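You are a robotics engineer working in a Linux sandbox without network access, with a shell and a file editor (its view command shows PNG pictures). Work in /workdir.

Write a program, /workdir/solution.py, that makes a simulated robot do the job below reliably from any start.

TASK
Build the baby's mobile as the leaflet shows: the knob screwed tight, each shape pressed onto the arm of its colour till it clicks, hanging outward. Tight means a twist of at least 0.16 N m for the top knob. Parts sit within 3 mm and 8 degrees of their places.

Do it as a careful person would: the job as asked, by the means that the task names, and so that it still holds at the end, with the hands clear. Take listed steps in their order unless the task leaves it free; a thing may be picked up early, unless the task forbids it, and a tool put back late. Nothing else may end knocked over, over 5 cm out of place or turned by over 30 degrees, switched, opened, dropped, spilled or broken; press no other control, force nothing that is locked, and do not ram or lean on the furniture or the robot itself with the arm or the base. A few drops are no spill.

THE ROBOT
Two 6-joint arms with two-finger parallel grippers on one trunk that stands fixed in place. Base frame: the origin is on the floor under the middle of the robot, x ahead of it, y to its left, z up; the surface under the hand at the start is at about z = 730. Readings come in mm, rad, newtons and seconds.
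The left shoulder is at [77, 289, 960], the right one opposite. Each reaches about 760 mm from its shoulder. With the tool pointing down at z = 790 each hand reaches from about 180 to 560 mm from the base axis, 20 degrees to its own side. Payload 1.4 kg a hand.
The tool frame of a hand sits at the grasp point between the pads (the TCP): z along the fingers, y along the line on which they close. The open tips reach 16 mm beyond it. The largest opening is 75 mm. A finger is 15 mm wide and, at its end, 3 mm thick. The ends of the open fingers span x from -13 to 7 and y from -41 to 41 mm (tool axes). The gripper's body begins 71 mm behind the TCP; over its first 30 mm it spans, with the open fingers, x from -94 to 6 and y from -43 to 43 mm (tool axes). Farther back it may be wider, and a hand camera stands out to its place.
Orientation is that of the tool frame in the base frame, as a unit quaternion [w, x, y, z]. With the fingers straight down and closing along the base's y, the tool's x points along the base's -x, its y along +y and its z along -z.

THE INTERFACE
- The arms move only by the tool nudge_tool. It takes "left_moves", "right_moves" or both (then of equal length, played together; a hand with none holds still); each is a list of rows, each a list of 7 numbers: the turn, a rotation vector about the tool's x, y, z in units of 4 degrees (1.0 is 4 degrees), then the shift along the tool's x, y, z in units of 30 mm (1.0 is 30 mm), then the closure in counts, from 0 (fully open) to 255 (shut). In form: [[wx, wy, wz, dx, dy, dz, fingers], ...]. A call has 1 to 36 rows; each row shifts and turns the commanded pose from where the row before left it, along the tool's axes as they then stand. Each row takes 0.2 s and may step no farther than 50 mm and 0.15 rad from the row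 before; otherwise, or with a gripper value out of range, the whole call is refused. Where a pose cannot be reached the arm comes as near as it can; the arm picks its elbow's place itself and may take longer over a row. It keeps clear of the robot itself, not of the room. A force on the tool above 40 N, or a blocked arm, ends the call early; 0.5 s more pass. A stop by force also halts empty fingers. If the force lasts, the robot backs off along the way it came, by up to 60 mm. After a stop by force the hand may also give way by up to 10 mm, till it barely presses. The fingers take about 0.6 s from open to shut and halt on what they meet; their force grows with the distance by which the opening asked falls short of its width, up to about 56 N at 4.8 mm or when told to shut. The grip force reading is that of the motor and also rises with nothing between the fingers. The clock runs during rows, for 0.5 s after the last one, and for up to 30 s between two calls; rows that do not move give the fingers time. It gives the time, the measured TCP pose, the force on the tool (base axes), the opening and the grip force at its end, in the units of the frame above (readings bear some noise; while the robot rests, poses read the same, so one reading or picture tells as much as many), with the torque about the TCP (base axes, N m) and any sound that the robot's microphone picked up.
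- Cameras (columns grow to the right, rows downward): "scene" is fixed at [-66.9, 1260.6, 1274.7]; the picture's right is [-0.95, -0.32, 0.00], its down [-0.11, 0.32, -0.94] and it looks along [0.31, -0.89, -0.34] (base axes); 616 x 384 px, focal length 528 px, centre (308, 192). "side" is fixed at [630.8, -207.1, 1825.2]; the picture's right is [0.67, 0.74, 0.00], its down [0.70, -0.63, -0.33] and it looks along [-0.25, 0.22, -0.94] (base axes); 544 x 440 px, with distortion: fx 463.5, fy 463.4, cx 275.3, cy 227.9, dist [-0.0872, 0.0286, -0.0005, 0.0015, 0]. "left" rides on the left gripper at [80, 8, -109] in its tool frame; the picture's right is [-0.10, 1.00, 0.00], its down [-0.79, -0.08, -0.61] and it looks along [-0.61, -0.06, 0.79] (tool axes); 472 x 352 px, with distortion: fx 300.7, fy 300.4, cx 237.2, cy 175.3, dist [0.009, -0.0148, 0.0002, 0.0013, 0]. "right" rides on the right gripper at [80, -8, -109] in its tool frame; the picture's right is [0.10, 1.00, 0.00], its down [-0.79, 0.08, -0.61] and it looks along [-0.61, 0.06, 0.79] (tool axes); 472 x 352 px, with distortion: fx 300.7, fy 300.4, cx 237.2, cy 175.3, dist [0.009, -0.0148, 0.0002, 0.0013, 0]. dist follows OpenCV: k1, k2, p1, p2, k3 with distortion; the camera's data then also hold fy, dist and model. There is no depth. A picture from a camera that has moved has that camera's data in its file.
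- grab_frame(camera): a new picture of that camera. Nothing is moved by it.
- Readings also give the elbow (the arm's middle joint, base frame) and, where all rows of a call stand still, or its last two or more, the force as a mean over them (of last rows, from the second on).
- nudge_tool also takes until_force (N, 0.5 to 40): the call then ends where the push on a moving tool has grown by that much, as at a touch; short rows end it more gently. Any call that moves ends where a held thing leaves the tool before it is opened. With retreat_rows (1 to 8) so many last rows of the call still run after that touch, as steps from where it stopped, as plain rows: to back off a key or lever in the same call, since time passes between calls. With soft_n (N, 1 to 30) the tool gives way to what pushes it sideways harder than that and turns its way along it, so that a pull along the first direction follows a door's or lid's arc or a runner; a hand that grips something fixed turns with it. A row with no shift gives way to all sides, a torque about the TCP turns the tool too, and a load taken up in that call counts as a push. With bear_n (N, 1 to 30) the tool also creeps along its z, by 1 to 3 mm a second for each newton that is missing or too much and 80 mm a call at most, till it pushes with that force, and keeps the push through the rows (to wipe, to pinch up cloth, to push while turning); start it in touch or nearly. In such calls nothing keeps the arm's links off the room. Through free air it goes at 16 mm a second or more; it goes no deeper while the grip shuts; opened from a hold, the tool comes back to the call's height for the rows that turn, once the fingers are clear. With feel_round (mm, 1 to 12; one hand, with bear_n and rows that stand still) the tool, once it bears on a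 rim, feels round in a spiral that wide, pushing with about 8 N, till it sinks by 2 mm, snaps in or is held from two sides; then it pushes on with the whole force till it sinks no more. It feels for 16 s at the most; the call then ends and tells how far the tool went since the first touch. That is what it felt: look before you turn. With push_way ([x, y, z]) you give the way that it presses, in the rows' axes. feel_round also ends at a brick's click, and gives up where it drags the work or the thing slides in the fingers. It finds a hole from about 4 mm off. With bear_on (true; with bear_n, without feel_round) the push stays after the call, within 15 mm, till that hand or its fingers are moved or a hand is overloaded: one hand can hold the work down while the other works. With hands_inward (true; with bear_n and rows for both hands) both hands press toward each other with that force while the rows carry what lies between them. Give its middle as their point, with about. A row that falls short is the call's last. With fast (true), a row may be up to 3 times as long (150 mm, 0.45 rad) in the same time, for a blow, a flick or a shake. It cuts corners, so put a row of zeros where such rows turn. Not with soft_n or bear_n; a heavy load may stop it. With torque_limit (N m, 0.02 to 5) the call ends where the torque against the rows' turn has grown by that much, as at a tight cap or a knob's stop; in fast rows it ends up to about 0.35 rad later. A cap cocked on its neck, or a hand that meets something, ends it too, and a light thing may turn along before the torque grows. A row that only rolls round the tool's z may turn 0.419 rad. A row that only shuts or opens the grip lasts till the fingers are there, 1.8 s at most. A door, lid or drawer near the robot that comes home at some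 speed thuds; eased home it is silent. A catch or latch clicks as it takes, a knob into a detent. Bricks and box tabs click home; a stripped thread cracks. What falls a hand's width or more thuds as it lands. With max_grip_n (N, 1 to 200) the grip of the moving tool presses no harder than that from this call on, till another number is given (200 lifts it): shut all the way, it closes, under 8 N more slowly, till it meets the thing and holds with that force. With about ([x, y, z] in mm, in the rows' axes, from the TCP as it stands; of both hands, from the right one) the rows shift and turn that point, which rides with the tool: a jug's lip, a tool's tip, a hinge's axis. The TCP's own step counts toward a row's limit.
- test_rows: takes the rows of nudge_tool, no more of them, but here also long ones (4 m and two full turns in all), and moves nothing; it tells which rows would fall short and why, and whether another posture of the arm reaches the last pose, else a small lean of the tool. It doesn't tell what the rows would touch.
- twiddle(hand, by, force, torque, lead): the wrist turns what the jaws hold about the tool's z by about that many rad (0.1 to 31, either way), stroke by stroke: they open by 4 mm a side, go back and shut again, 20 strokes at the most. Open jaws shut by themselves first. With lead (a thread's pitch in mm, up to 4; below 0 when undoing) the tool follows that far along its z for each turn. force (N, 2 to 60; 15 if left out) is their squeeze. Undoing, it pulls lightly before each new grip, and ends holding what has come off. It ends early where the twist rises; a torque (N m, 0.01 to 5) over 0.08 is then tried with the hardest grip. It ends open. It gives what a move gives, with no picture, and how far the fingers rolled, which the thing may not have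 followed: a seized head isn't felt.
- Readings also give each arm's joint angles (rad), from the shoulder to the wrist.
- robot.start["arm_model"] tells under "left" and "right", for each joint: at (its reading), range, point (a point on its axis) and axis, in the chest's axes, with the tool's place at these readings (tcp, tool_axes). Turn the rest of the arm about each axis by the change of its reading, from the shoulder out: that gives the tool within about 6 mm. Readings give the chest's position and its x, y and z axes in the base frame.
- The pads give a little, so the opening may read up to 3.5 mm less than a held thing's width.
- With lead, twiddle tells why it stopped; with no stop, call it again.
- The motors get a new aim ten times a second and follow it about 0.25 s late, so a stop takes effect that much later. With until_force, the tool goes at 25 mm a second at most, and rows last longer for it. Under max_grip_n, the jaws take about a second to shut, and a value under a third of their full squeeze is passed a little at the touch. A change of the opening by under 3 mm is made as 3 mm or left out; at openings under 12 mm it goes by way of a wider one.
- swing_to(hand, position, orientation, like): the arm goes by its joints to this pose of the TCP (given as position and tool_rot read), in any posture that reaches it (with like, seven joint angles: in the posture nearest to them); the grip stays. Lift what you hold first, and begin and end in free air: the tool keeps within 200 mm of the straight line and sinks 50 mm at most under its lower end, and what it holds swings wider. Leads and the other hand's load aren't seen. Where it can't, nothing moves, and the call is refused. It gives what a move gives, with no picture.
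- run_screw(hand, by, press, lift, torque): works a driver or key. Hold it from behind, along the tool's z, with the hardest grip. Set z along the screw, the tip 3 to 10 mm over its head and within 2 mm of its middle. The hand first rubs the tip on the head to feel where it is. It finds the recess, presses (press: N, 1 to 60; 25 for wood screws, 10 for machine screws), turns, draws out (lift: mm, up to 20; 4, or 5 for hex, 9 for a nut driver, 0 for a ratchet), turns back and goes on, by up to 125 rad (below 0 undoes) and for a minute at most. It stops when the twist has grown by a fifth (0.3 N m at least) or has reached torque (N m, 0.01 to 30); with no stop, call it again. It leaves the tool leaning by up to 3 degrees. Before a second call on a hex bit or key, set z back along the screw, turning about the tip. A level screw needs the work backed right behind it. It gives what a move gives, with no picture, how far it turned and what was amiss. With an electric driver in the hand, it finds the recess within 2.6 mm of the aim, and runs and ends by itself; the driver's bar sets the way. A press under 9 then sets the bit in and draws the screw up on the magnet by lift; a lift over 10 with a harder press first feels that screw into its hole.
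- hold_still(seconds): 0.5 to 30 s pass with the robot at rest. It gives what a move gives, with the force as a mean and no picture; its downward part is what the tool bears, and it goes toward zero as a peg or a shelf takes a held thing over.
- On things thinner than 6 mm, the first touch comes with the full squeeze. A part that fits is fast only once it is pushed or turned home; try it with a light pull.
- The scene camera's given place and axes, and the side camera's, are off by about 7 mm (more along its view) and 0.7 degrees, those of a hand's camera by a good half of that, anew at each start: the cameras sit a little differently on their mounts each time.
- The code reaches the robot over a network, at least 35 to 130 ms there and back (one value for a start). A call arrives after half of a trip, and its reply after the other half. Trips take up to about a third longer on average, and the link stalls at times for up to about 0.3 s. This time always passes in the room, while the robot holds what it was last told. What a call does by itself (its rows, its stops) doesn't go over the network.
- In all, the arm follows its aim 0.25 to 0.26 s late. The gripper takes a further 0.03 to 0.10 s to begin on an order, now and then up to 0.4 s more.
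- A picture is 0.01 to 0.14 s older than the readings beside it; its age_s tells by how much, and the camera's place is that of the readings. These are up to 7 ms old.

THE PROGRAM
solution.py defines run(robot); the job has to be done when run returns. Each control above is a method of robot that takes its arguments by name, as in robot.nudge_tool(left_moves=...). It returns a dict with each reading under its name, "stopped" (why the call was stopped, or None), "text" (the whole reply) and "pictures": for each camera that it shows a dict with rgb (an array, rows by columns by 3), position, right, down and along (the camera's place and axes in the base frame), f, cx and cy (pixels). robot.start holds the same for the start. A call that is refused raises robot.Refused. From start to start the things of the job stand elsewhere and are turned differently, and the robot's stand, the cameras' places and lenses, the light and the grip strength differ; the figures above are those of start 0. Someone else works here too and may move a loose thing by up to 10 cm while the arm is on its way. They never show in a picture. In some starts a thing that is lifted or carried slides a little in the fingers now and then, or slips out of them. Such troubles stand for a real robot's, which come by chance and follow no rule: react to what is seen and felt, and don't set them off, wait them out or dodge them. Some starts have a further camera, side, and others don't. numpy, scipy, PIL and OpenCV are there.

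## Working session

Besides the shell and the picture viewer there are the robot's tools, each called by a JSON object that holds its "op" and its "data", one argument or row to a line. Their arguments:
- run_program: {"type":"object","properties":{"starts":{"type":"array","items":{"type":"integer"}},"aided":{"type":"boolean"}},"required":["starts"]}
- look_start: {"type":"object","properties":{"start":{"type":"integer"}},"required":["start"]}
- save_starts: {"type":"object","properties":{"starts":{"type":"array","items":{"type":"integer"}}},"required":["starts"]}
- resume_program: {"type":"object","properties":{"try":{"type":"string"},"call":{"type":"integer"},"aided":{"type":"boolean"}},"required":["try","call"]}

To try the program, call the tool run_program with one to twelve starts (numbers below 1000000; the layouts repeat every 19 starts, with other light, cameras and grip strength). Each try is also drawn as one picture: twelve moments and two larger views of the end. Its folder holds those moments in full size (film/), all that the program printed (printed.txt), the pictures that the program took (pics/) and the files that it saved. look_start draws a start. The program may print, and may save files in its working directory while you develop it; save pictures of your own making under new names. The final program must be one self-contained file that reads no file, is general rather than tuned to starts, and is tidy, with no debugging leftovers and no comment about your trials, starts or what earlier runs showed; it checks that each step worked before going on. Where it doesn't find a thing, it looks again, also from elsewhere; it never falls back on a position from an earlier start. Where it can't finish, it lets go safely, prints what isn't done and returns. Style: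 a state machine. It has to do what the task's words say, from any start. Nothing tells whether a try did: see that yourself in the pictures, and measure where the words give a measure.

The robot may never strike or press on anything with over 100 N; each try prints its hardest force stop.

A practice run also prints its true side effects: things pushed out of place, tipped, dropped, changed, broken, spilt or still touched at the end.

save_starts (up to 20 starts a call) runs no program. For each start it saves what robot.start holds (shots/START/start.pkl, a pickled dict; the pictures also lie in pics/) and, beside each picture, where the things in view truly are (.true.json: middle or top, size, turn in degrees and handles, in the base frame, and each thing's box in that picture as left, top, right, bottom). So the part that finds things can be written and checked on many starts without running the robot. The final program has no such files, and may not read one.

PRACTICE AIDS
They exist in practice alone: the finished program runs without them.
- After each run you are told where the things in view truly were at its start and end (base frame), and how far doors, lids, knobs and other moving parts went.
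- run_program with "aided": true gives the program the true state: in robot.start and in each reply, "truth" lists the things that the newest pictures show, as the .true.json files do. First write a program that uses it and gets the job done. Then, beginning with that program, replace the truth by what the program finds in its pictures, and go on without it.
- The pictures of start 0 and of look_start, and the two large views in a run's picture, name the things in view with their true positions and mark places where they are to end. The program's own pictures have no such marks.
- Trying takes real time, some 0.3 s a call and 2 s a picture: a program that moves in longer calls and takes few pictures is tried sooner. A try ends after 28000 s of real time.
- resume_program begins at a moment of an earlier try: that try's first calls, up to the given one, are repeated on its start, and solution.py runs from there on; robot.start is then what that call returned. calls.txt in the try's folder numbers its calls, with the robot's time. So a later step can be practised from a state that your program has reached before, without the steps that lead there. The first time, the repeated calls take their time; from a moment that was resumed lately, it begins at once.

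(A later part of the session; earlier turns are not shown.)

```bash
cd /workdir && python3 - <<'EOF'
exec(open('dev/ed.py').read())
sub('''    def find(self, name, to_beat=0.0):''','''    def wrong_end(self, name, match):
        """Whether the knob's hole shows where a match has its top, or doesn't show where it has its underside."""
        facing = -match.pose[:3, 2] @ unit(match.pose[:3, 3])
        if name != "knob" or abs(facing) < 0.4 or norm(match.pose[:3, 3]) > CLOSE:
            return False
        circles = np.array([carried(match.pose, ring(8, KNOB_HEIGHT * (facing > 0), radius)) for radius in (1.2, 7)])
        red = cv2.remap(self.picture.light[..., 0], self.picture.pixels(circles).astype(np.float32), None, cv2.INTER_LINEAR)
        return (np.median(red[0]) < 0.6 * np.median(red[1])) == (facing > 0)

    def find(self, name, to_beat=0.0):''')
sub('''                    if merit(match) - ODDNESS * odd > to_beat:''','''                    if merit(match) - ODDNESS * odd > to_beat and not self.wrong_end(name, match):''')
sub('''                self.find(name, merit(self.matches[name]) + 0.08 - ODDNESS * lies_oddly(name, self.world.pose(name)))
''','''                oddness = ODDNESS * lies_oddly(name, self.world.pose(name)) + self.wrong_end(name, self.matches[name])
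                self.find(name, merit(self.matches[name]) + 0.08 - oddness)
''')
sub('''(19, 14.5), (25, 10.1))]''','''(19, 14.5), (KNOB_HEIGHT, 10.1))]''')
sub('''MAST_SHOULDER, SPIGOT_TOP, STUD_TOP = 160.0, 196.0, 210.0''','''MAST_SHOULDER, SPIGOT_TOP, STUD_TOP, KNOB_HEIGHT = 160.0, 196.0, 210.0, 25.0''')
sub('''        return self.detour(rests, goals, direct.cost - DETOUR_COST if direct else np.inf) or direct
''','''        best = self.detour(rests, goals, direct.cost - DETOUR_COST if direct else np.inf) or direct
        if best is None and goals and self.start.pose[2, 2] < -0.8:
            sideways = [rest for rest in MODELS[self.name].rests() if abs(rest[2, 2]) < 0.3]
            return self.detour(resting_places(self.world, self.name, site, sideways), goals)
        return best
''')
sub('''        """The next transfer on the way to one of the goals, or None. With no goals, the part is just put aside."""''','''        """The next transfer on the way to one of the goals, or None. With no goals, the part is just put aside.

        One that lies upside down may have to be laid on its side first.
        """''')
between('''        seen = name in hand.look().matches
''','''        self.shunned[name].append(plan)''','''        seen = self.check_lie(planned)
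''')
sub('''        if not (name in hand.look().matches or seen) or name not in world:
''','''        if not (self.check_lie(planned) or seen):
''')
sub('''    def grasp_pose(self):''','''    def check_lie(self, planned):
        """Looks whether the part still lies as its grasp was planned. Tells whether it shows."""
        world, name, seen = self.world, self.part, self.part in self.hand.look().matches
        self.check_table()
        moved = name not in world or norm(world.middle(name) - carried(planned, MODELS[name].middle)) > 9
        if moved or norm(between(planned, world.pose(name))[3:]) > 35 * DEGREE:
            raise Setback("it has been moved")
        return seen

    def grasp_pose(self):''')
EOF
sed -n '/    def pick(self)/,/    def grasp_pose/p' src/i_job.py | head -24; ./ff 048_start110 0 110 look 170 | cut -c1-260 | head -60
```

```text
    def pick(self):
        world, name, plan, hand = self.world, self.part, self.plan, self.hand
        planned, point = world.pose(name), carried(inverse(plan.grasp), plan.point)
        hand.open(plan.width + 2 * FINGER_PLAY)
        hand.travel(hand.reach(planned @ plan.grasp @ shift(z=-BACK_OFF)))
        seen = self.check_lie(planned)
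        self.shunned[name].append(plan)
        hand.line(self.grasp_pose() @ shift(z=-20))
        if not (self.check_lie(planned) or seen):
            raise Setback("it doesn't show where the hand expects it")
        hand.settle(self.grasp_pose() @ shift(z=-20), point, 1.2, 3)
        tool = self.grasp_pose()
        hand.line(shift(z=1) @ tool, 8, free=False)
        for attempt in range(8):
            log('near grasp', hand.miss(tool, point))
            if norm(hand.miss(tool, point)) < 1.2 + 0.25 * attempt or norm(hand.force) > WEDGED:
                break
            hand.shove(hand.miss(tool, point) * (0.5 if attempt else 0.9), point)
        log('at grasp', hand.miss(tool, point), hand.force)
        if norm(hand.miss(tool, point)) > 5 or norm(hand.force) > WEDGED:
            raise Setback("the fingers don't get round it")
        hand.grip()
        log('gripped', hand.opening, plan.width)
        if not EMPTY < hand.opening < plan.width + 5:
--- 048_start110 0-110
[0] == SURVEY None
[12] look#11 left left:0.89/9 board:0.97/2 foot:0.97/2 mast:0.80/4 disc:0.88/2 yellow:0.97/0 orange:0.84/0 knob:1.00/1 | FOUND orange/purple arm | FOUND knob | FOUND foot
[12] look#12 right right:0.99/0 board:0.85/0 foot:0.96/3 mast:0.72/2 cloud:0.95/0 fish:0.97/0 moon:0.89/1 star:0.97/0 | FOUND fish | FOUND moon | FOUND star | FOUND cloud
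[14] look#14 left board:0.95/1 knob:1.00/1 foot:0.96/0 yellow:0.94/0 mast:0.73/3 star:0.82/1 cloud:0.97/1 heart:0.97/4 sun:0.95/2 | FOUND heart | FOUND sun
[16] look#16 left board:1.00/1 knob:1.00/1 foot:0.93/1 disc:0.86/13 | MISS mast s0.45 f1.00 c0.43 x1 L264 sh0.87
[18] look#18 left board:1.00/0 orange:0.98/3 yellow:0.96/2
[20] look#20 left board:1.00/2 orange:0.88/2 yellow:0.98/1
[22] look#22 left board:1.00/0 knob:0.90/0 orange:0.98/1 yellow:0.98/0 foot:1.00/0
[25] look#25 right board:0.98/6 star:0.98/0 foot:0.99/3 mast:0.85/3 orange:0.84/3
[27] recapture mast mast [0]
[27] look#27 right board:0.95/2 star:0.97/0 foot:0.95/3 disc:0.70/1 fish:0.96/1 moon:0.93/1 mast:0.71/3
[29] look#29 right board:1.00/3 fish:0.95/1 moon:0.93/0
[31] look#31 right board:1.00/2 cloud:0.95/0 fish:0.94/1
[33] look#33 right board:0.97/1 cloud:0.95/1 star:1.00/0 moon:0.95/0 heart:0.97/1 sun:0.95/0
[34] == CHOOSE None
[34] == LOCATE foot
[36] look#36 left board:1.00/0 foot:0.90/8 mast:0.61/12 leaflet:0.97/2
[36] == CHOOSE foot
[36] == LOCATE mast
[39] look#39 right board:1.00/4 star:0.94/2 leaflet:0.97/1 | MISS mast s0.29 f0.94 c0.46 x23 L399 sh0.83
[41] recapture mast mast [0]
[41] look#41 right board:1.00/1 star:0.94/1 leaflet:1.00/1 mast:0.72/1
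[43] look#43 right board:1.00/7 star:0.92/1 leaflet:0.97/8 | MISS mast s0.49 f0.93 c0.52 x26 L417 sh0.84
[43] == CHOOSE mast
[43] == LOCATE disc
[45] look#45 left disc:0.94/4
[45] == CHOOSE disc
[45] == LOCATE yellow/blue arm
[47] look#47 left board:1.00/2 orange:0.99/2 yellow:0.98/1
[47] == CHOOSE yellow/blue arm
[47] == LOCATE pink/teal arm
[49] look#49 left pink:0.97/2 | FOUND pink/teal arm
[51] look#51 left board:1.00/1 pink:0.97/1 orange:0.95/2
[51] == CHOOSE pink/teal arm
[51] == LOCATE knob
[54] look#54 left board:1.00/3 knob:1.00/0 yellow:0.98/5 orange:0.84/0 disc:0.81/6
[54] == CHOOSE knob
[54] == LOCATE cloud
[56] recapture mast mast [0]
[56] look#56 right board:0.96/2 cloud:0.87/0 fish:0.97/0 star:0.97/0 moon:0.93/0 leaflet:0.72/5 mast:0.79/5
[56] == CHOOSE cloud
[56] == LOCATE mast
[59] recapture mast mast [2]
[59] look#59 right board:1.00/1 star:0.95/0 foot:1.00/1 leaflet:0.97/1 mast:0.74/4
[59] == CHOOSE mast
[59] == LOCATE moon
[61] look#61 right board:0.98/2 fish:0.92/2 moon:0.94/1
[61] == CHOOSE moon
[61] == LOCATE heart
[63] look#63 right board:0.91/5 heart:0.95/2 sun:0.99/1 foot:1.00/0
[63] == CHOOSE heart
[63] == LOCATE sun
[65] look#65 right board:0.95/5 sun:0.98/0 heart:0.87/1 cloud:0.76/3 star:0.99/0
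[65] == CHOOSE sun
[65] == PICK foot left cost 0.4 w 44 [320. 75.] lean 20/20
[69] look#69 left board:0.99/1 foot:0.85/1 star:0.90/1 | MISS mast s0.34 f0.61 c0.42 x19 L414 sh0.73
[71] look#71 left board:1.00/3 foot:0.88/4 star:0.94/3 | MISS mast s0.22 f0.53 c0.53 x30 L326 sh0.52
[75] at grasp [-0.21 -0.1 -1.54] [ 1. -0.3 6. ]
[76] gripped 45.2 44.4
```

```bash
cd /workdir && python3 - <<'EOF'
exec(open('dev/ed.py').read())
sub('''        self.sure = set()  # the parts that have had a close look since they were last moved
''','''        self.sure = set()  # the parts that have had a close look since they were last moved
        self.proven = set()  # the parts that have shown so clearly that nothing else can have been taken for them
''')
sub('''        self.sure.discard(name)
        self.reset(name, pose, cov)''','''        self.sure.discard(name)
        self.proven.discard(name)
        self.reset(name, pose, cov)''')
sub('''match.length * match.support)

    def unslip''','''match.length * match.support)
        if merit(match) > PROOF:
            self.world.proven.add(name)

    def unslip''')
sub('''NEAREST, CLOSE, ODDNESS = 50.0, 400.0, 0.3
''','''NEAREST, CLOSE = 50.0, 400.0
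PROOF, ODDNESS = 3.5, 0.3  # the merit that only a true match has, and what an odd way of lying takes off it
''')
sub('''            if name not in world:
                self.find(name)
''','''            if name not in world or (world.loose(name) and name not in world.proven):
                self.find(name, PROOF if name in world else 0)
''')
sub('''        """Follows all known things, and seeks the parts that aren't known."""''','''        """Follows all known things, and seeks the parts that aren't known for certain."""''')
sub('''                if name in world and any(name in sight.matches for sight in sights if sight):''','''                if name in world and sum((name in sight.matches) - (name in sight.missed) for sight in sights if sight) > 0:''')
EOF
python3 - <<'EOF'
s=open('/workdir/dev/dbg.py').read()
s=s.replace("    return Sight(w,e[1]","    if not hasattr(w,'proven'): w.proven=set(PARTS)\n    return Sight(w,e[1]")
s=s.replace("return loads(c[max(k for k in c if k<=n)])","j=loads(c[max(k for k in c if k<=n)]);j.world.__dict__.setdefault('proven',set(PARTS));return j")
open('/workdir/dev/dbg.py','w').write(s)
EOF
cat dev/wrap.py; cat dev/z5.py
```

```text
# ======================================================= development wrapper (not part of the final program)
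import base64, io, pickle, time, zlib, traceback, enum
np.set_printoptions(precision=2, suppress=True, linewidth=200)
TRUE={'foot':'weighted foot','mast':'mobile mast','disc':'hub disc','knob':'top knob','board':'green project board','leaflet':'baby mobile leaflet'}
TRUE.update({n:n.replace('/',' and ') for n in ARMS});TRUE.update({n:f'{c} hanging {n}' for n,c in SHAPES.items()})
class _P(pickle.Pickler):
    def persistent_id(self,o):
        if isinstance(o,type) and globals().get(o.__name__) is o: return ('cls',o.__name__)
        if isinstance(o,enum.Enum): return ('enum',type(o).__name__,o.name)
        if isinstance(o,Dev): return ('robot',)
        return None
class _U(pickle.Unpickler):
    def persistent_load(self,p):
        return globals()[p[1]] if p[0]=='cls' else globals()[p[1]][p[2]] if p[0]=='enum' else globals().get('DEV')
def dumps(o):
    f=io.BytesIO();_P(f,4).dump(o);return zlib.compress(f.getvalue(),1)
def loads(b): return _U(io.BytesIO(zlib.decompress(b))).load()
def mstr(m): return 'None' if m is None else 's%.2f f%.2f c%.2f x%.0f L%.0f sh%.2f'%m[3:9]
class Dev:
    def __init__(self,robot,n=0):
        self.r,self.n,self.start,self.Refused=robot,n,robot.start,robot.Refused
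        self.lines=[];self.pics=open('pics.pkl','wb');self.calls=[];self.truth={};self.t0=time.time();self.clock=0;self.job=None
    def __getattr__(self,name):
        f=getattr(self.r,name)
        def call(**kw):
            self.n+=1
            try: o=f(**kw)
            except self.Refused as e:
                log('REFUSED',name,e);raise
            self.clock=o.get('clock',self.clock)
            for t in o.get('truth') or []: self.truth[t['name']]=t
            self.calls.append((self.n,name,kw,{k:v for k,v in o.items() if k!='pictures'}))
            extra=[l for l in o.get('text','').split('\n') if not l.startswith(('left','right','clock','chest','truth','stops so far'))]
            extra+=[f'{k}: {o[k]}' for k in o if k.startswith(('left ','right ')) and 'allow a turn' not in k]
            if name!='grab_frame' and any(extra): log('  ',name,' | '.join(extra)[:400])
            return o
        return call
def log(*a):
    DEV.lines.append(f'[{DEV.n} {DEV.clock:.0f}s] '+' '.join(str(x) for x in a))
def say(*a):
    log(*a);_print(DEV.lines[-1])
_print=print
def errors(w,names=None):
    T=DEV.truth
    if TRUE['board'] not in T or 'board' not in w: return ''
    B=T[TRUE['board']];G=frame((*B['centre'][:2],739),UP*B['yaw']*DEGREE)@inverse(w.pose('board'))
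    return '; '.join(f"{n} {(carried(G@w.pose(n),MODELS[n].middle)-T[TRUE[n]]['centre']).round().astype(int)}" for n in names or w.things() if n in w and TRUE[n] in T and n!='board')
_sight_init=Sight.__init__
def _init(self,world,side,shot):
    self.number=DEV.n
    pickle.dump((DEV.n,side,dumps(world),{k:v for k,v in shot.items() if k!='rgb'},cv2.imencode('.png',np.asarray(shot['rgb']))[1],dict(DEV.truth)),DEV.pics);DEV.pics.flush()
    _sight_init(self,world,side,shot)
_study=Sight.study
def _st(self,*a,**k):
    had=set(self.world.things());t=time.process_time();_study(self,*a,**k);now=set(self.world.things())
    log(f'look#{self.number}',self.side,'%.1fs'%(time.process_time()-t),' '.join(f"{n.split('/')[0]}:{m.support:.2f}/{m.surprise:.0f}" for n,m in self.matches.items()),
        *[f'| MISS {n} {mstr(m)}' for n,m in self.missed.items()],*[f'| FOUND {n}' for n in now-had],*[f'| FORGOT {n}' for n in had-now])
def full(n):
    t=DEV.truth.get(TRUE[n]);return t and (n[:6],[int(x) for x in t['centre']],t['yaw'],t['tilt'])
def run(robot):
    global DEV,print
    print=say
    Sight.__init__=_init;Sight.study=_st
    DEV=Dev(robot);cks={}
    try:
        if RESUME and robot.start['clock']>1:
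            js=[(n,loads(base64.b64decode(b))) for n,b in RESUME]
            DEV.n,job=min(js,key=lambda e:sum(norm(np.array(e[1].cell.reply[s+'_position'])-robot.start.get(s+'_position',0)) for s in SIDES)+abs(e[1].cell.reply['clock']-robot.start['clock'])/20)
            job.cell.clicked=False;job.cell.take(robot.start)
        else: job=Job(DEV)
        DEV.job=job
        if 'prelude' in globals(): prelude(job)
        if 'experiment' in globals() and RESUME and not EXP_AT: experiment(job)
        else:
          while job.state is not None:
            if EXP_AT and EXP_AT(job):
                if 'experiment' in globals(): experiment(job)
                break
            log('==',job.state.name,job.part,'real %.0f cpu %.0f'%(time.time()-DEV.t0,time.process_time()),*([] if job.state.name not in ('PICK','LAY') else [job.plan.side,'cost %.1f w %.0f'%(job.plan.cost,job.plan.width),'seat' if job.plan.goal.seat else job.plan.goal.pose[:2,3].round(),'lean %.0f/%.0f'%tuple(np.degrees(np.arccos(-(T@job.plan.grasp)[2,2])) for T in (job.world.pose(job.part),job.plan.goal.pose))]))
            job.step();cks[DEV.n]=dumps(job);open('log.txt','w').write('\n'.join(DEV.lines)+'\n')
            if sum(job.setbacks.values())>STOP_AFTER: break
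        cks[DEV.n]=dumps(job)
        log(errors(job.world))
    except Exception as e:
        say(traceback.format_exc()[-900:])
        try: cks[DEV.n]=dumps(job)
        except Exception: pass
    finally:
        _print('calls',DEV.n,'clock %.0f'%DEV.clock,'real %.0f'%(time.time()-DEV.t0),'cpu %.0f'%time.process_time())
        open('log.txt','w').write('\n'.join(DEV.lines)+'\n');pickle.dump(cks,open('cks.pkl','wb'));pickle.dump(DEV.calls,open('calls.pkl','wb'));DEV.pics.close()
RESUME=[]
EXP_AT=None
STOP_AFTER=8
# estimator regression: looks with a mobile, new code against the log
import re
for r in sys.argv[1:]:
    P=pics_of(r);L=open(rundir(r)+'/log.txt').read().split('\n');st=None;pick=[]
    for l in L:
        m=re.search(r'== (\w+)',l)
        if m: st=m[1];k=0
        m=re.search(r'look#(\d+)',l)
        if m:
            k+=1
            if (st=='VERIFY' and k==1) or (st in('HANG_ON','SLIDE_ON','START_THREAD','STROKE') and ('MISS' in l or int(m[1])%7==0)): pick.append((int(m[1]),l))
    old=new=0;t=time.process_time();bad=[]
    for n,l in pick:
        if n not in P: continue
        s=sight_of(P[n]);w=s.world
        if not w.built_in('mast'): continue
        s.study();mob=w.mobile()
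        a=sum(float(x) for nm,x in re.findall(r'MISS (\S+).*? L(\d+)',l) if any(m.startswith(nm) for m in mob))
        b=sum(m.length for nm,m in s.missed.items() if nm in mob)
        old+=a>300;new+=b>300
        if b>300: bad.append((n,int(a),int(b)))
    print(r,len(pick),'old',old,'new',new,bad[:8],'%.2fs'%((time.process_time()-t)/max(1,len(pick))),flush=True)
```

```bash
cd /workdir && cat > dev/z7.py <<'EOF'
# z7.py RUNS : replays the looks from after the survey's first pair up to the first pick with a carried world
import re
_find=Sight.find
ev=[]
def fnd(self,name,to_beat=0.0):
    had=name in self.world and middle_of(self.world,name);r=_find(self,name,to_beat)
    if r and had is not False and to_beat==PROOF: ev.append((CUR,name[:6],round(norm(middle_of(self.world,name)-had))))
    return r
Sight.find=fnd
for r in sys.argv[1:]:
    P=pics_of(r);L=open(rundir(r)+'/log.txt').read().split('\n');ns=[];ev.clear()
    for l in L:
        if '== PICK' in l: break
        m=re.search(r'look#(\d+)',l)
        if m: ns.append(int(m[1]))
    w=loads(P[ns[2]][2]);w.proven=set();t=time.process_time()
    for CUR in ns[2:]:
        s=sight_of(P[CUR],w);s.study()
    DEV.truth=P[ns[-1]][5]
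    bad=[e for e in errors(w).split('; ') if max(abs(int(x)) for x in re.findall(r'-?\d+',e))>12 and 'leaflet' not in e]
    print(r,len(ns),'refinds',ev,'unproven',[n for n in PARTS if n not in w.proven],'bad',bad,'%.2fs'%((time.process_time()-t)/len(ns)),flush=True)
EOF
time dev/two.sh dev/z7.py $(ls runs | grep '^04[78]_') 2>&1 | grep -v '^recapture\|^regain'
```

```text
047_start63 21 refinds [] unproven [] bad [] 0.28s
047_start64 22 refinds [] unproven [] bad [] 0.36s
047_start67 21 refinds [] unproven [] bad [] 0.21s
047_start69 19 refinds [] unproven [] bad [] 0.24s
047_start72 28 refinds [] unproven [] bad [] 0.24s
047_start73 20 refinds [] unproven [] bad [] 0.21s
047_start74 23 refinds [] unproven [] bad [] 0.19s
047_start75 20 refinds [] unproven [] bad [] 0.22s
047_start77 22 refinds [] unproven [] bad [] 0.28s
047_start85 19 refinds [] unproven [] bad [] 0.23s
047_start89 19 refinds [] unproven [] bad [] 0.21s
047_start90 22 refinds [] unproven [] bad [] 0.25s
048_start100 21 refinds [] unproven [] bad [] 0.23s
048_start101 19 refinds [] unproven [] bad [] 0.23s
048_start103 22 refinds [] unproven [] bad [] 0.26s
048_start104 22 refinds [] unproven [] bad [] 0.24s
048_start107 22 refinds [] unproven [] bad [] 0.22s
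048_start108 23 refinds [] unproven [] bad [] 0.22s
048_start109 19 refinds [] unproven [] bad [] 0.31s
048_start110 26 refinds [(25, 'mast', 295)] unproven [] bad [] 0.23s
048_start111 19 refinds [(20, 'orange', 0)] unproven [] bad [] 0.24s
048_start112 21 refinds [] unproven [] bad [] 0.22s
048_start113 21 refinds [] unproven [] bad [] 0.23s
048_start85 20 refinds [] unproven [] bad [] 0.24s
real	1m5.750s
user	2m4.805s
sys	0m1.859s
```

```bash
cd /workdir && ./ff 048_start109 40 70 "" 170 | head -24; ./ff 048_start109 335 362 look 170 | head -30; cat dev/y11.py; python3 -c "
import pickle;print(sorted(pickle.load(open('runs/048_start109/cks.pkl','rb')))[:70])"
```

```text
--- 048_start109 40-70
[41] == CHOOSE disc
[41] == LOCATE yellow/blue arm
[43] == CHOOSE yellow/blue arm
[43] == LOCATE knob
[45] == CHOOSE knob
[45] == LOCATE cloud
[47] == CHOOSE cloud
[47] == LOCATE star
[49] == CHOOSE star
[49] == PICK mast left cost 2.4 w 23 [430. 37.] lean 0/0
[56] at grasp [ 0.67 -0.52 -0.69] [-0.7 1.7 2.5]
[57] gripped 21.8 23.2
[59] lifted 21.8 [-0.41 0.61 0.6 0.23 0.16 0.21]
[59] == CARRY mast
[61] == LAY mast left cost 0.1 w 23 [430. 37.] lean 1/0
[63] lay (mast): the left hand rests on something
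[63] == RECOVER mast
[65] recapture yellow/blue arm yellow/blue arm [0]
[65] recapture orange/purple arm orange/purple arm [0]
[65] == CHOOSE mast
[65] == LOCATE mast
--- 048_start109 335-362
[335] recapture yellow/blue arm mast [228, 424]
[335] recapture yellow/blue arm foot [35, 422]
[335] recapture yellow/blue arm mast [632, 1509]
[335] recapture pink/teal arm mast [1498, 927]
[335] recapture pink/teal arm pink/teal arm [0]
[335] look#335 right mast:1.00/3 orange:0.98/0 pink:0.73/12 | MISS yellow/blue arm s0.39 f0.52 c0.80 x15 L381 sh0.45
[336] recapture yellow/blue arm mast [0]
[336] look#336 left board:0.95/0 moon:0.86/0 fish:0.94/0 star:0.95/0 knob:1.00/0 leaflet:0.95/0 orange:0.88/4 yellow:0.89/9 pink:0.69/9
[336] fit [-0.17 0.32 3.22 -1.16 -1.42 0.34] 0.34 [-0.5 1. 2.3] mast [313.74 50.55] [-0.15 -0.5 ]
[337] slid [-0.21 -0.57 0.65 -0.15 -0.09 0.41] [5.1 4.8 1.5]
[338] == RELEASE orange/purple arm
[340] == VERIFY orange/purple arm
[341] recapture yellow/blue arm mast [1259, 1648]
[341] recapture pink/teal arm mast [578, 669]
[341] recapture orange/purple arm mast [115, 445]
[341] recapture orange/purple arm foot [1, 16016]
[341] recapture yellow/blue arm mast [109, 146]
[341] recapture pink/teal arm mast [84, 163]
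[341] recapture pink/teal arm foot [14, 188]
[341] recapture pink/teal arm mast [145, 6177]
[341] recapture orange/purple arm mast [40, 9088]
[341] recapture orange/purple arm foot [315, 9882]
[341] regain [np.float64(50.42772958482129), np.float64(1496.3680920396978)]
[341] look#341 right board:1.00/4 mast:0.81/9 | MISS yellow/blue arm s0.43 f0.31 c0.94 x15 L415 sh0.41 | MISS pink/teal arm s0.69 f0.76 c0.95 x102 L599 sh0.57 | MISS oran
[342] recapture yellow/blue arm mast [73, 88, 93]
[342] look#342 left board:0.91/0 moon:0.71/0 fish:0.95/0 star:0.95/0 knob:1.00/0 leaflet:0.92/0 orange:0.83/14 mast:0.60/27 yellow:0.93/5 pink:0.62/23
[342] seated [-0.13 0.17 -2.14 0.18 1.19 2.09] [-0.4 0.19] 0.1478104978926517
[342] == CHOOSE orange/purple arm
[342] choose (knob): no grasp in reach
j=job_of(sys.argv[1],int(sys.argv[2]));j.cell.robot=None;t=time.time();j.setbacks.clear()
w=j.world
for _ in range(7):
    try:
        s=j.choose()
    except Setback as e:
        print('setback',e,j.part);break
    print(s,j.part,j.turn_left,time.time()-t)
    if s==State.TURN: w.value['foot']=w.value['foot']@spin(UP,-j.turn_left); continue
    if s!=State.PICK: break
    print('   ',j.plan.side,j.plan.cost,j.plan.goal.seat is not None,j.plan.width,j.plan.goal.pose[:3,3].round(),j.plan.goal.pose[2,:3].round(2))
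    if j.plan.goal.seat: w.add(j.part,j.plan.goal.seat.parent,j.plan.goal.seat.pose,spread(.3,.3,1,1));w.sure.add(j.part)
    else: w.add(j.part,None,j.plan.goal.pose,spread(1,1,1,1));w.sure.add(j.part)
[34, 36, 39, 41, 43, 45, 47, 49, 59, 61, 63, 65, 72, 76, 82, 85, 87, 89, 103, 105, 112, 124, 127, 147, 149, 151, 161, 165, 189, 191, 193, 205, 208, 227, 229, 231, 243, 247, 260, 262, 264, 275, 279, 292, 294, 296, 298, 302, 314, 316, 338, 340, 342, 345, 347, 349, 351, 353, 355, 369, 371, 646]
```

```bash
cd /workdir && dev/r.sh dev/show.py 048_start109 2 2.5 "335,336,341,342" None 2>&1 | tail -12; dev/r.sh dev/q2.py 048_start109 336 345 mast | tail -3;  for p in disc "yellow/blue arm" "pink/teal arm" "orange/purple arm"; do dev/r.sh dev/q2.py 048_start109 341 343 "$p" | tail -1; done
```

```text
recapture pink/teal arm pink/teal arm [0]
recapture yellow/blue arm mast [59, 99]
recapture yellow/blue arm mast [16, 74]
340 right 5 [304.  52. 986.] [ 0.  0. -2.] [300.0, 53.0, 856.0] -89.0 0
343 right 3 [304.  52. 988.] [ 0.  1. -1.] [300.0, 53.0, 856.0] -89.0 0
344 right 9 [ 304.   30. 1026.] [-0. -0. -2.] [300.0, 53.0, 856.0] -89.0 0
343 right 3 [304.  52. 988.] [ 0.  1. -1.] [300.0, 53.0, 915.0] 151.0 0
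343 right 3 [304.  52. 988.] [ 0.  1. -1.] [300.0, 53.0, 928.0] 151.0 0
343 right 3 [304.  52. 988.] [ 0.  1. -1.] [300.0, 53.0, 938.0] -149.0 0
343 right 3 [304.  52. 988.] [ 0.  1. -1.] [300.0, 53.0, 948.0] -89.0 0
```

View /workdir/v/a.png

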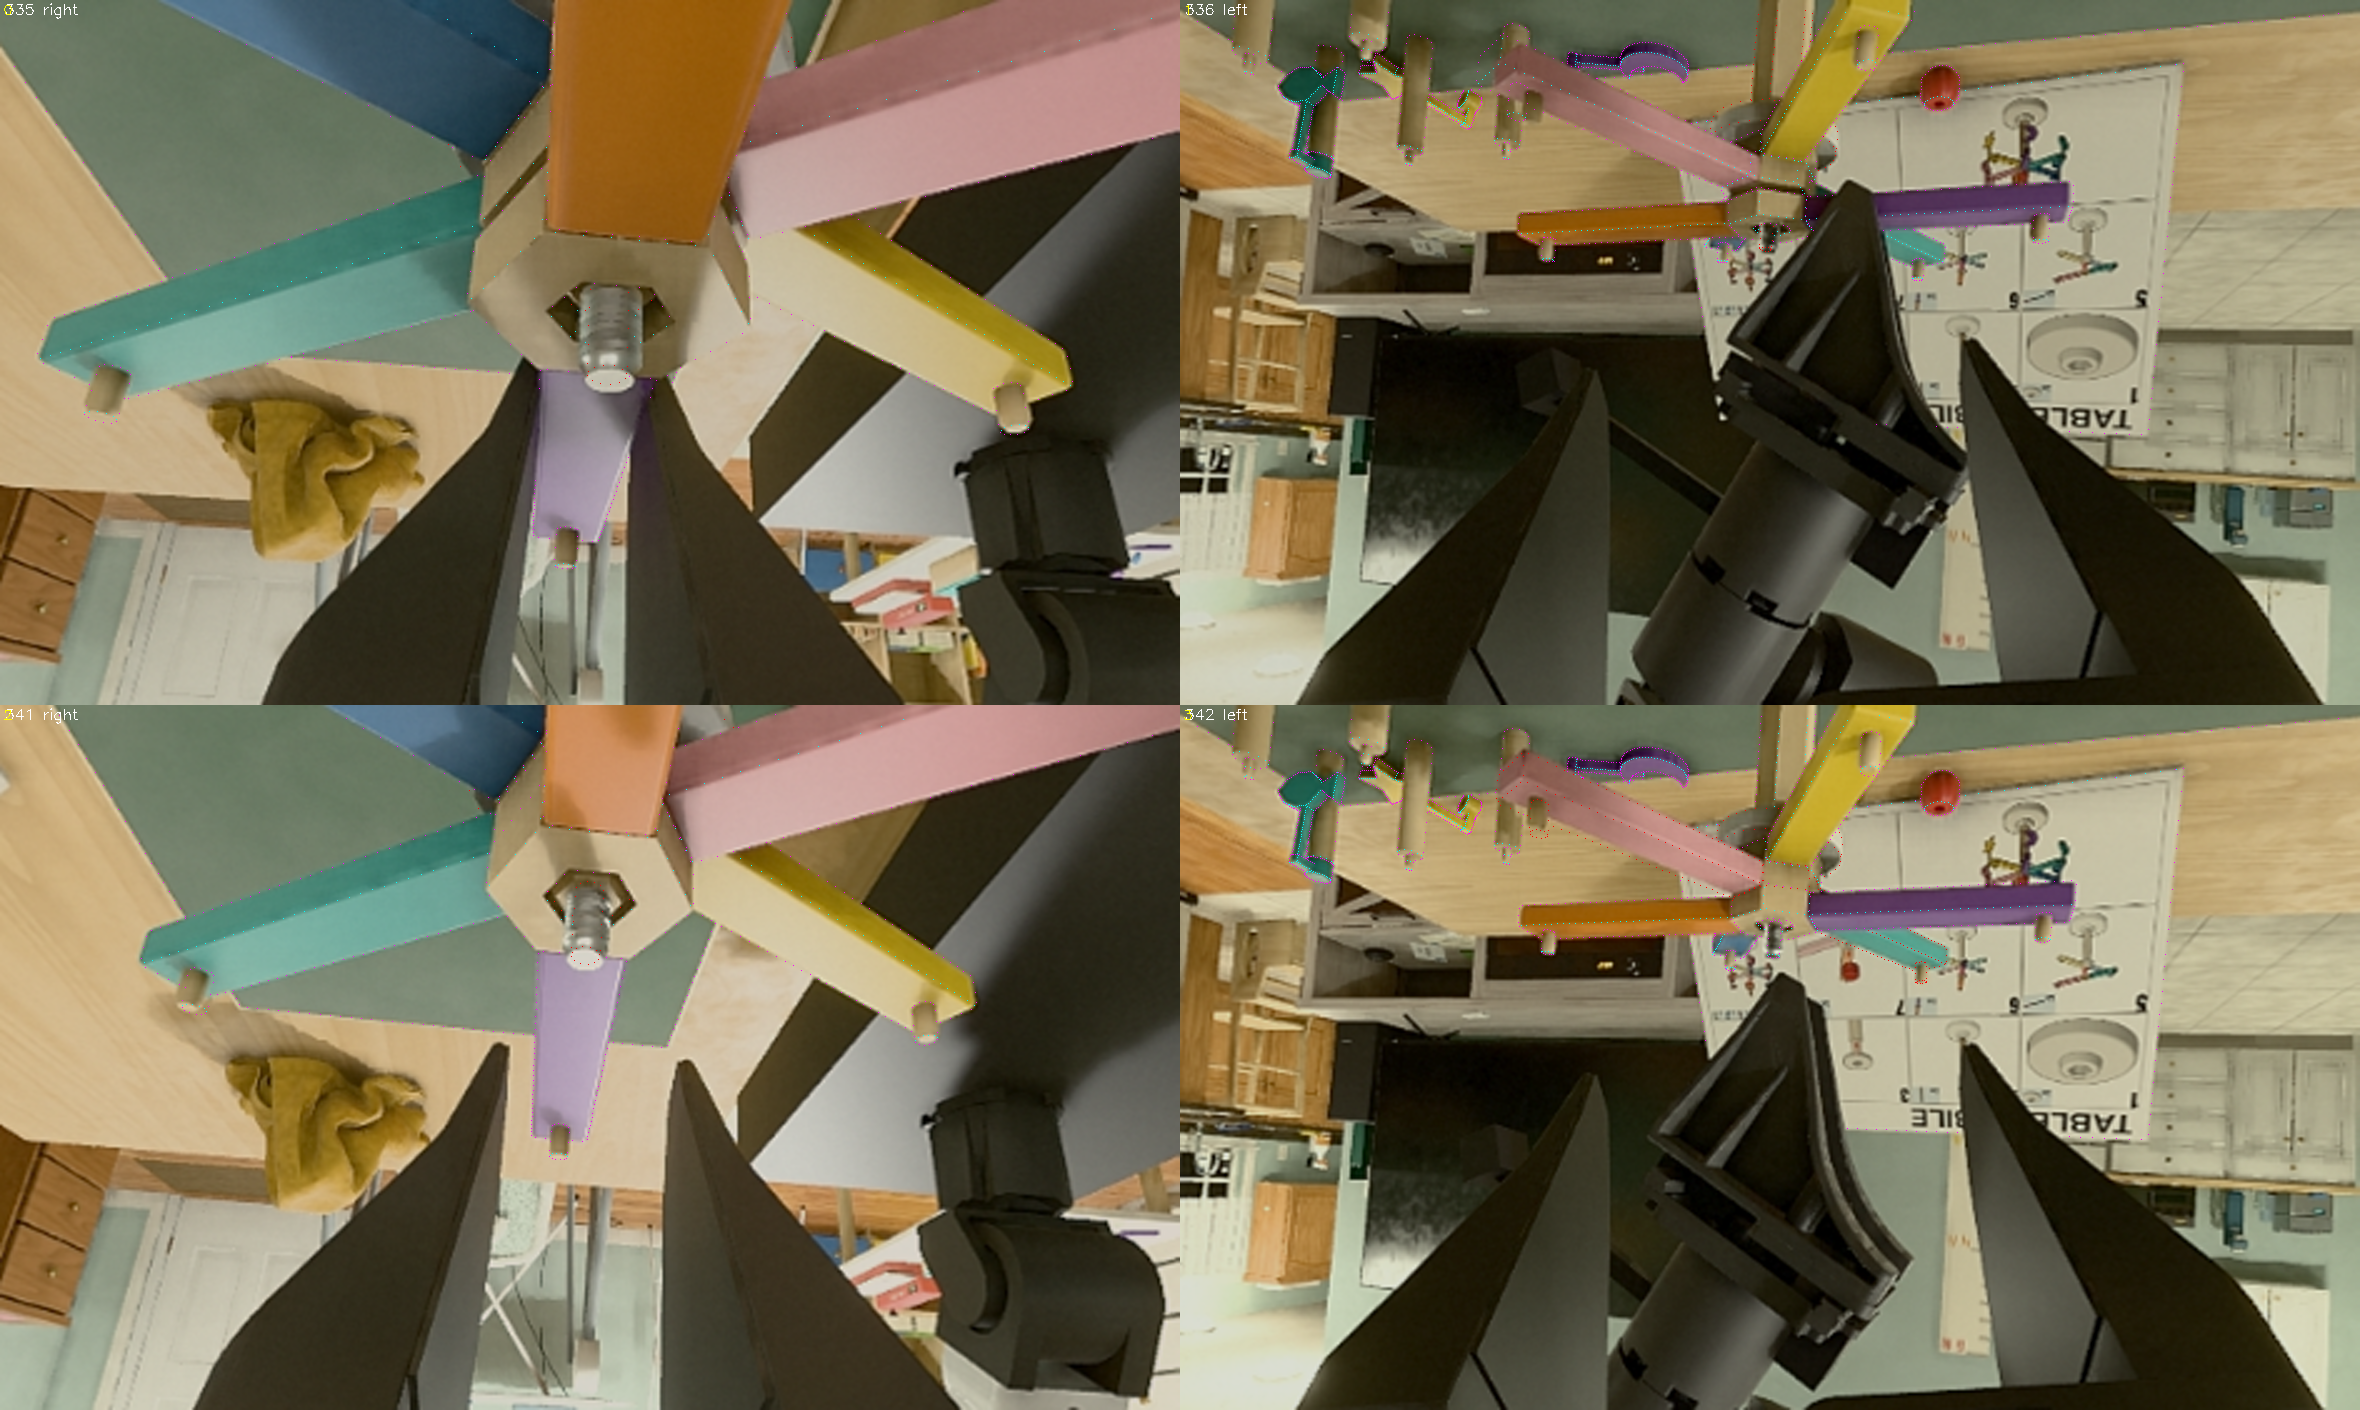

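```bash
cd /workdir && cat > dev/z8.py <<'EOF'
# z8.py RUN from to : built-in parts' poses relative to their seats
P=pics_of(sys.argv[1])
def dev_(w,n):
    T=w.value[n];nom={'disc':160,'yellow/blue arm':168,'pink/teal arm':178,'orange/purple arm':188}[n]
    return f"{n[:4]} {T[0,3]:.1f} {T[1,3]:.1f} {T[2,3]-nom:.1f} t{T[0,2]*57:.1f} {T[1,2]*57:.1f} y{(yaw_of(T)+30)%60-30:.1f}"
for n,e in P.items():
    if int(sys.argv[2])<=n<=int(sys.argv[3]):
        w=loads(e[2]);m=w.value['mast']
        print(n,e[1][0],' | '.join(dev_(w,a) for a in ARMS if w.built_in(a)),'| mast',m[:3,3].round(1),(m[:2,2]*57).round(1))
EOF
dev/r.sh dev/z8.py 048_start109 294 345; ./ff 048_start109 314 334 look 220 | grep -v "settle\|vantage" | cut -c1-230 | head -50
```

```text
295 l yell -0.2 -0.1 -0.3 t-0.0 -1.3 y0.2 | pink 0.3 0.2 -0.2 t0.3 -0.1 y-0.1 | oran 0.0 0.0 0.0 t0.0 0.0 y0.0 | mast [ 0.2 -0.1 11.9] [ 0.  -0.1]
296 r yell -0.2 -0.1 -0.2 t-0.0 -1.3 y0.2 | pink 0.3 0.2 -0.2 t0.3 -0.1 y-0.1 | oran 0.1 0.4 6.5 t0.9 2.2 y0.8 | mast [ 0.1 -0.3 11.5] [0.1 1.4]
298 l yell -0.2 -0.1 -0.2 t-0.0 -1.4 y0.3 | pink 1.2 1.6 -0.1 t0.6 -0.2 y-0.0 | mast [ 0.  -0.  10.7] [0.1 0.3]
302 l yell -0.2 -0.0 0.0 t-0.0 -1.3 y0.1 | pink 1.0 1.6 0.2 t0.6 -0.2 y-0.1 | mast [-0.3 -0.5 10.8] [0.3 0.5]
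306 r yell -0.2 0.0 0.1 t-0.0 -1.3 y0.1 | pink 0.8 1.3 0.2 t0.6 -0.2 y-0.2 | mast [-0.3 -0.8 11. ] [0.3 0.5]
308 r yell -0.2 0.1 0.1 t-0.0 -1.4 y0.0 | pink 0.6 1.0 0.3 t0.7 -0.2 y-0.2 | mast [-0.2 -0.5 11. ] [0.2 0.3]
314 r yell -0.2 0.1 0.1 t0.0 -1.4 y0.0 | pink 0.6 0.9 0.3 t0.7 -0.1 y-0.2 | mast [-0.2 -0.5 11. ] [0.2 0.3]
316 r yell -0.2 0.1 0.1 t0.0 -1.5 y0.0 | pink 0.5 0.8 0.3 t0.7 -0.1 y-0.3 | mast [-0.1 -0.4 11. ] [0.2 0.3]
318 l yell -0.2 0.1 0.1 t0.0 -1.5 y0.0 | pink 0.5 0.8 0.3 t0.7 -0.1 y-0.3 | mast [-0.1 -0.4 11. ] [0.2 0.3]
321 r yell -0.2 0.1 0.1 t0.0 -1.5 y0.0 | pink 0.5 0.8 0.3 t0.7 -0.1 y-0.3 | mast [-0.1 -0.1 11.1] [0.2 0.2]
322 l yell -0.1 0.1 0.1 t0.0 -1.5 y0.0 | pink 0.5 0.7 0.3 t0.7 -0.1 y-0.3 | mast [-0.2 -0.  11.1] [0.3 0. ]
328 r yell -0.1 0.2 0.1 t0.0 -1.6 y0.0 | pink 0.5 0.8 0.3 t0.7 -0.1 y-0.3 | mast [-0.1  0.2 11.1] [0.2 0.2]
329 l yell -0.1 0.2 0.1 t0.0 -1.6 y0.0 | pink 0.4 0.7 0.3 t0.7 -0.1 y-0.3 | mast [-0.1  0.2 11.1] [0.1 0.1]
332 r yell -0.1 0.2 0.1 t0.0 -1.6 y0.0 | pink 0.4 0.7 0.3 t0.7 -0.1 y-0.3 | mast [-0.1  0.3 11.1] [0.1 0.2]
333 l yell -0.1 0.2 0.1 t0.0 -1.6 y0.0 | pink 0.4 0.7 0.3 t0.7 -0.1 y-0.3 | mast [-0.1  0.3 11.1] [0.1 0.1]
335 r yell -0.1 0.2 0.1 t0.0 -1.6 y0.0 | pink 0.4 0.7 0.3 t0.7 -0.2 y-0.3 | mast [-0.1  0.3 11.1] [0.1 0.1]
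336 l yell -0.1 0.2 0.1 t0.0 -1.6 y0.0 | pink 0.1 0.6 0.5 t3.7 -3.8 y-1.9 | mast [ 0.2  0.9 11.1] [-0.8 -2.2]
341 r yell -0.1 0.2 0.1 t0.0 -1.6 y0.0 | pink 0.3 0.9 0.3 t3.6 -3.2 y-1.0 | oran 0.0 0.0 0.0 t0.0 0.0 y0.0 | mast [-0.2  0.7 11.2] [ 0.2 -0.5]
342 l yell -0.1 0.2 0.1 t0.0 -1.6 y0.0 | pink 0.3 0.9 0.3 t3.6 -3.2 y-1.1 | oran 0.0 0.0 0.0 t0.0 0.0 y0.0 | mast [-0.8 -0.1 11.2] [2.7 2.6]
345 r yell -0.1 0.2 -0.0 t0.1 -1.6 y0.0 | pink 0.7 1.0 0.0 t3.5 -2.6 y-1.1 | oran -0.1 -0.2 -2.1 t-0.5 1.1 y2.1 | mast [ 0.7  0.9 12.8] [-0.4  0. ]
--- 048_start109 314-334
[314] look#314 right board:1.00/6 pink:0.85/10 yellow:0.93/2 orange:0.96/1
[314] lifted 17.2 [0.48 0.26 0.96 0.3 0.22 0.39]
[314] == CARRY orange/purple arm
[316] look#316 right board:1.00/2 orange:0.97/0 pink:0.89/1 yellow:0.94/2
[316] == SLIDE_ON orange/purple arm
[318] look#318 left board:0.97/1 pink:0.95/4 orange:0.97/1 yellow:0.94/1 disc:0.94/0 mast:0.87/4 knob:1.00/0 moon:0.80/0 leaflet:0.98/2 fish:0.93/0 star:0.96/0
[321] look#321 right board:1.00/2 orange:0.96/2 yellow:0.94/2 pink:0.86/10
[322] look#322 left board:0.97/0 moon:0.86/0 fish:0.93/0 star:0.94/0 mast:0.94/7 knob:1.00/0 leaflet:0.98/1 disc:0.97/0 yellow:0.95/2 pink:0.97/0 orange:0.95/1
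[322] fit [-0.33 -0.26 27.85 -0.01 -0.26 -0.14] 0.12 [4.9 5.7 2. ] mast [313.59 50.06] [0.25 0. ]
[328] look#328 right board:1.00/2 orange:0.93/1 yellow:0.92/1 pink:0.92/9
[329] look#329 left board:0.97/4 mast:1.00/1 moon:0.73/3 disc:0.97/0 yellow:0.96/0 pink:0.93/4 fish:0.94/1 knob:1.00/0 star:0.95/1 leaflet:0.96/1 orange:0.90/3
[329] fit [ 0.16 0.91 12.22 -0.04 0.17 -0.28] 0.11 [-3.8 -3.1 -2.6] mast [313.59 50.14] [0.16 0.06]
[332] look#332 right board:1.00/3 orange:0.98/0 yellow:0.92/2 pink:0.95/5
[333] look#333 left board:0.97/0 moon:0.86/0 fish:0.92/0 star:0.96/0 yellow:0.95/0 disc:0.97/0 pink:0.91/1 mast:1.00/0 knob:1.00/0 orange:0.92/1 leaflet:0.97/1
[333] fit [ 0.59 0.34 10.62 -0.11 -0.1 -0.14] 0.11 [-1.2 -1.5 -1.5] mast [313.64 50.22] [ 0.08 -0. ]
[334] peck 0 [ 0.88 -0.49 2.99 -0.79 -0.93 -0.21] [-0.5 1. 2.3]
```

```bash
cd /workdir && cat > /tmp/exp.py <<'EOF'
def prelude(job):
    job.world.__dict__.setdefault('proven',set(PARTS));job.setbacks.clear()
EXP_AT=lambda job: (job.world.built_in('mast') and not job.world.built_in('disc')) or job.tight
EOF
./mk.py -r 048_start109 49 -r 048_start109 342 /tmp/exp.py
```

```text
resume runs/048_start109 49
resume runs/048_start109 342
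```

{"op": "resume_program", "data": {
  "try": "runs/048_start109",
  "call": 49,
  "aided": true
}}

```text
start 109: the program ran to its end; ended at 275 s after 90 calls; force stops 0; side effects: none; picture: runs/049_start109/film.png
truly, at the start (base frame, mm): weighted foot middle [392.0, -76.0, 760.0], turned -33.0 degrees; mobile mast middle [275.0, 11.0, 749.0], turned 94.0 degrees; hub disc middle [636.0, 357.0, 734.0], turned -129.0 degrees; yellow and blue arm middle [425.0, 301.0, 748.0], turned -90.0 degrees; pink and teal arm middle [295.0, 301.0, 748.0], turned -90.0 degrees; orange and purple arm middle [360.0, 301.0, 748.0], turned 90.0 degrees; top knob middle [521.0, 79.0, 751.0], turned 29.0 degrees; yellow hanging star middle [524.0, -329.0, 740.0], turned -153.0 degrees; blue hanging cloud middle [335.0, -374.0, 799.0], turned 0.0 degrees; pink hanging heart middle [268.0, -320.0, 744.0], turned 128.0 degrees; teal hanging fish middle [465.0, -374.0, 800.0], turned 0.0 degrees; orange hanging sun middle [262.0, -413.0, 745.0], turned 11.0 degrees; purple hanging moon middle [513.0, -136.0, 755.0], turned 100.0 degrees; green project board middle [375.0, 11.0, 782.0], turned -90.0 degrees; baby mobile leaflet middle [709.0, 68.0, 863.0], turned -84.0 degrees
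truly, at the end (base frame, mm): weighted foot middle [299.0, 52.0, 760.0], turned -60.0 degrees; mobile mast middle [299.0, 51.0, 856.0], turned 120.0 degrees; hub disc middle [636.0, 357.0, 734.0], turned -129.0 degrees; yellow and blue arm middle [425.0, 301.0, 748.0], turned -90.0 degrees; pink and teal arm middle [295.0, 301.0, 748.0], turned -90.0 degrees; orange and purple arm middle [360.0, 301.0, 748.0], turned 90.0 degrees; top knob middle [521.0, 79.0, 751.0], turned 29.0 degrees; yellow hanging star middle [524.0, -329.0, 740.0], turned -153.0 degrees; blue hanging cloud middle [335.0, -374.0, 799.0], turned 0.0 degrees; pink hanging heart middle [268.0, -320.0, 744.0], turned 128.0 degrees; teal hanging fish middle [465.0, -374.0, 800.0], turned 0.0 degrees; orange hanging sun middle [262.0, -413.0, 745.0], turned 11.0 degrees; purple hanging moon middle [513.0, -136.0, 755.0], turned 100.0 degrees; green project board middle [375.0, 11.0, 782.0], turned -90.0 degrees; baby mobile leaflet middle [709.0, 68.0, 863.0], turned -84.0 degrees
[52 93s] pick (mast): the foot isn't where it was
calls 139 clock 275 real 165 cpu 28
```

{"op": "resume_program", "data": {
  "try": "runs/048_start109",
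  "call": 342,
  "aided": true
}}

```text
start 109: the program ran to its end; ended at 715 s after 23 calls; force stops 0; side effects: none; picture: runs/050_start109/film.png
truly, at the start (base frame, mm): weighted foot middle [392.0, -76.0, 760.0], turned -33.0 degrees; mobile mast middle [275.0, 11.0, 749.0], turned 94.0 degrees; hub disc middle [636.0, 357.0, 734.0], turned -129.0 degrees; yellow and blue arm middle [425.0, 301.0, 748.0], turned -90.0 degrees; pink and teal arm middle [295.0, 301.0, 748.0], turned -90.0 degrees; orange and purple arm middle [360.0, 301.0, 748.0], turned 90.0 degrees; top knob middle [521.0, 79.0, 751.0], turned 29.0 degrees; yellow hanging star middle [524.0, -329.0, 740.0], turned -153.0 degrees; blue hanging cloud middle [335.0, -374.0, 799.0], turned 0.0 degrees; pink hanging heart middle [268.0, -320.0, 744.0], turned 128.0 degrees; teal hanging fish middle [465.0, -374.0, 800.0], turned 0.0 degrees; orange hanging sun middle [262.0, -413.0, 745.0], turned 11.0 degrees; purple hanging moon middle [513.0, -136.0, 755.0], turned 100.0 degrees; green project board middle [375.0, 11.0, 782.0], turned -90.0 degrees; baby mobile leaflet middle [709.0, 68.0, 863.0], turned -84.0 degrees
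truly, at the end (base frame, mm): weighted foot middle [300.0, 53.0, 760.0], turned -90.0 degrees; mobile mast middle [300.0, 53.0, 856.0], turned -90.0 degrees; hub disc middle [300.0, 53.0, 915.0], turned 150.0 degrees; yellow and blue arm middle [300.0, 53.0, 928.0], turned 150.0 degrees; pink and teal arm middle [300.0, 53.0, 938.0], turned -150.0 degrees; orange and purple arm middle [300.0, 53.0, 948.0], turned -90.0 degrees; top knob middle [589.0, 95.0, 742.0], turned 118.0 degrees; yellow hanging star middle [524.0, -329.0, 740.0], turned -153.0 degrees; blue hanging cloud middle [335.0, -374.0, 799.0], turned 0.0 degrees; pink hanging heart middle [268.0, -320.0, 744.0], turned 128.0 degrees; teal hanging fish middle [465.0, -374.0, 800.0], turned 0.0 degrees; orange hanging sun middle [262.0, -413.0, 745.0], turned 11.0 degrees; purple hanging moon middle [513.0, -136.0, 755.0], turned 100.0 degrees; baby mobile leaflet middle [709.0, 68.0, 863.0], turned -84.0 degrees; green project board middle [375.0, 11.0, 782.0], turned -90.0 degrees
[347 653s] choose (knob): no grasp in reach
[351 668s] choose (knob): no grasp in reach
[355 684s] choose (knob): no grasp in reach
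[359 698s] choose (knob): no grasp in reach
[365 714s] choose (knob): no grasp in reach
calls 365 clock 714 real 115 cpu 64
```

```bash
cd /workdir && cat > /tmp/t.py <<'EOF'
j=job_of('050_start109',365);j.cell.robot=None;w=j.world
print(w.pose('knob').round(2))
j.part='knob'
for sq in (0,3,6):
    p=j.planner(squeeze=sq);t=p.transfer(p.start,[None]);print(sq,t and (t.side,t.cost))
for xy in [(450,150),(400,-120),(520,80),(250,250)]:
    w.add('knob',None,frame((*xy,BOARD_Z))@MODELS['knob'].rests()[1],spread(1,1,1,1));w.sure.add('knob')
    for k in range(4):
        j.setbacks.clear();t=time.time()
        try: s=j.choose()
        except Setback as e: print(xy,'setback',e);break
        print(xy,s,j.plan.side,round(j.plan.cost,1),j.plan.goal.seat is not None,j.plan.goal.pose[:3,3].round(),j.plan.goal.pose[2,:3].round(2),'%.1fs'%(time.time()-t))
        if j.plan.goal.seat: break
        w.add(j.part,None,j.plan.goal.pose,spread(1,1,1,1));w.sure.add(j.part)
EOF
dev/r.sh /tmp/t.py; cat dev/y1.py | head -30
```

```text
[[ -0.74  -0.67  -0.01 603.7 ]
 [ -0.67   0.74  -0.    91.74]
 [  0.01   0.    -1.   755.15]
 [  0.     0.     0.     1.  ]]
0 ('left', np.float64(0.3195657584495898))
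3 ('left', np.float64(0.31237076219099286))
6 ('left', np.float64(0.31237076219099286))
(450, 150) setback no grasp in reach
(400, -120) setback no grasp in reach
(520, 80) setback no grasp in reach
(250, 250) setback no grasp in reach
j=job_of(sys.argv[1],int(sys.argv[2]));w=j.world;name=sys.argv[3]
print('pose',w.pose(name)[:3].round(2).tolist(),'middle',w.middle(name).round(),'site',j.site,'foot',w.pose('foot')[:3,3].round())
p=Planner(w,name);G=p.grasps
for side in SIDES:
  tools=p.start.pose@G.tools
  jo=w.rough_joints(side,tools);lw=leeway(jo)
  c=p.costs(side,p.start);print(side,len(tools),'reach',(lw>0).sum(),(lw>0.05).sum(),'finite',np.isfinite(c).sum())
  rows=[]
  for k in np.flatnonzero(lw>-0.02):
    op=G.widths[k]+2*FINGER_PLAY
    g=p.obstacles[side].gaps(jo[k],op,tools[k])
    if (g-GRASP_GAPS).min()>-25:
        ways=[way for part in (1,0.3,0.65) for way in (tools[k]@shift(z=-part*BACK_OFF),shift(z=part*LIFT)@tools[k])]
        gs=np.array([p.obstacles[side].gaps(w.rough_joints(side,e),op,e) for e in ways])
        rows.append((round(min((g-GRASP_GAPS).min(),(gs.min(0)-GRASP_GAPS).min()),1),k,G.widths[k].round(1),G.firm[k],np.degrees(np.arccos(-tools[k][2,2])).round(),lw[k].round(2),c[k].round(1),g[:3].round(1),gs.min(0)[:3].round(1),min(leeway(w.rough_joints(side,np.array(ways)))).round(2)))
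  for r in sorted(rows,key=lambda r:-r[0])[:int(sys.argv[4]) if len(sys.argv)>4 else 8]: print('  ',*r)
```

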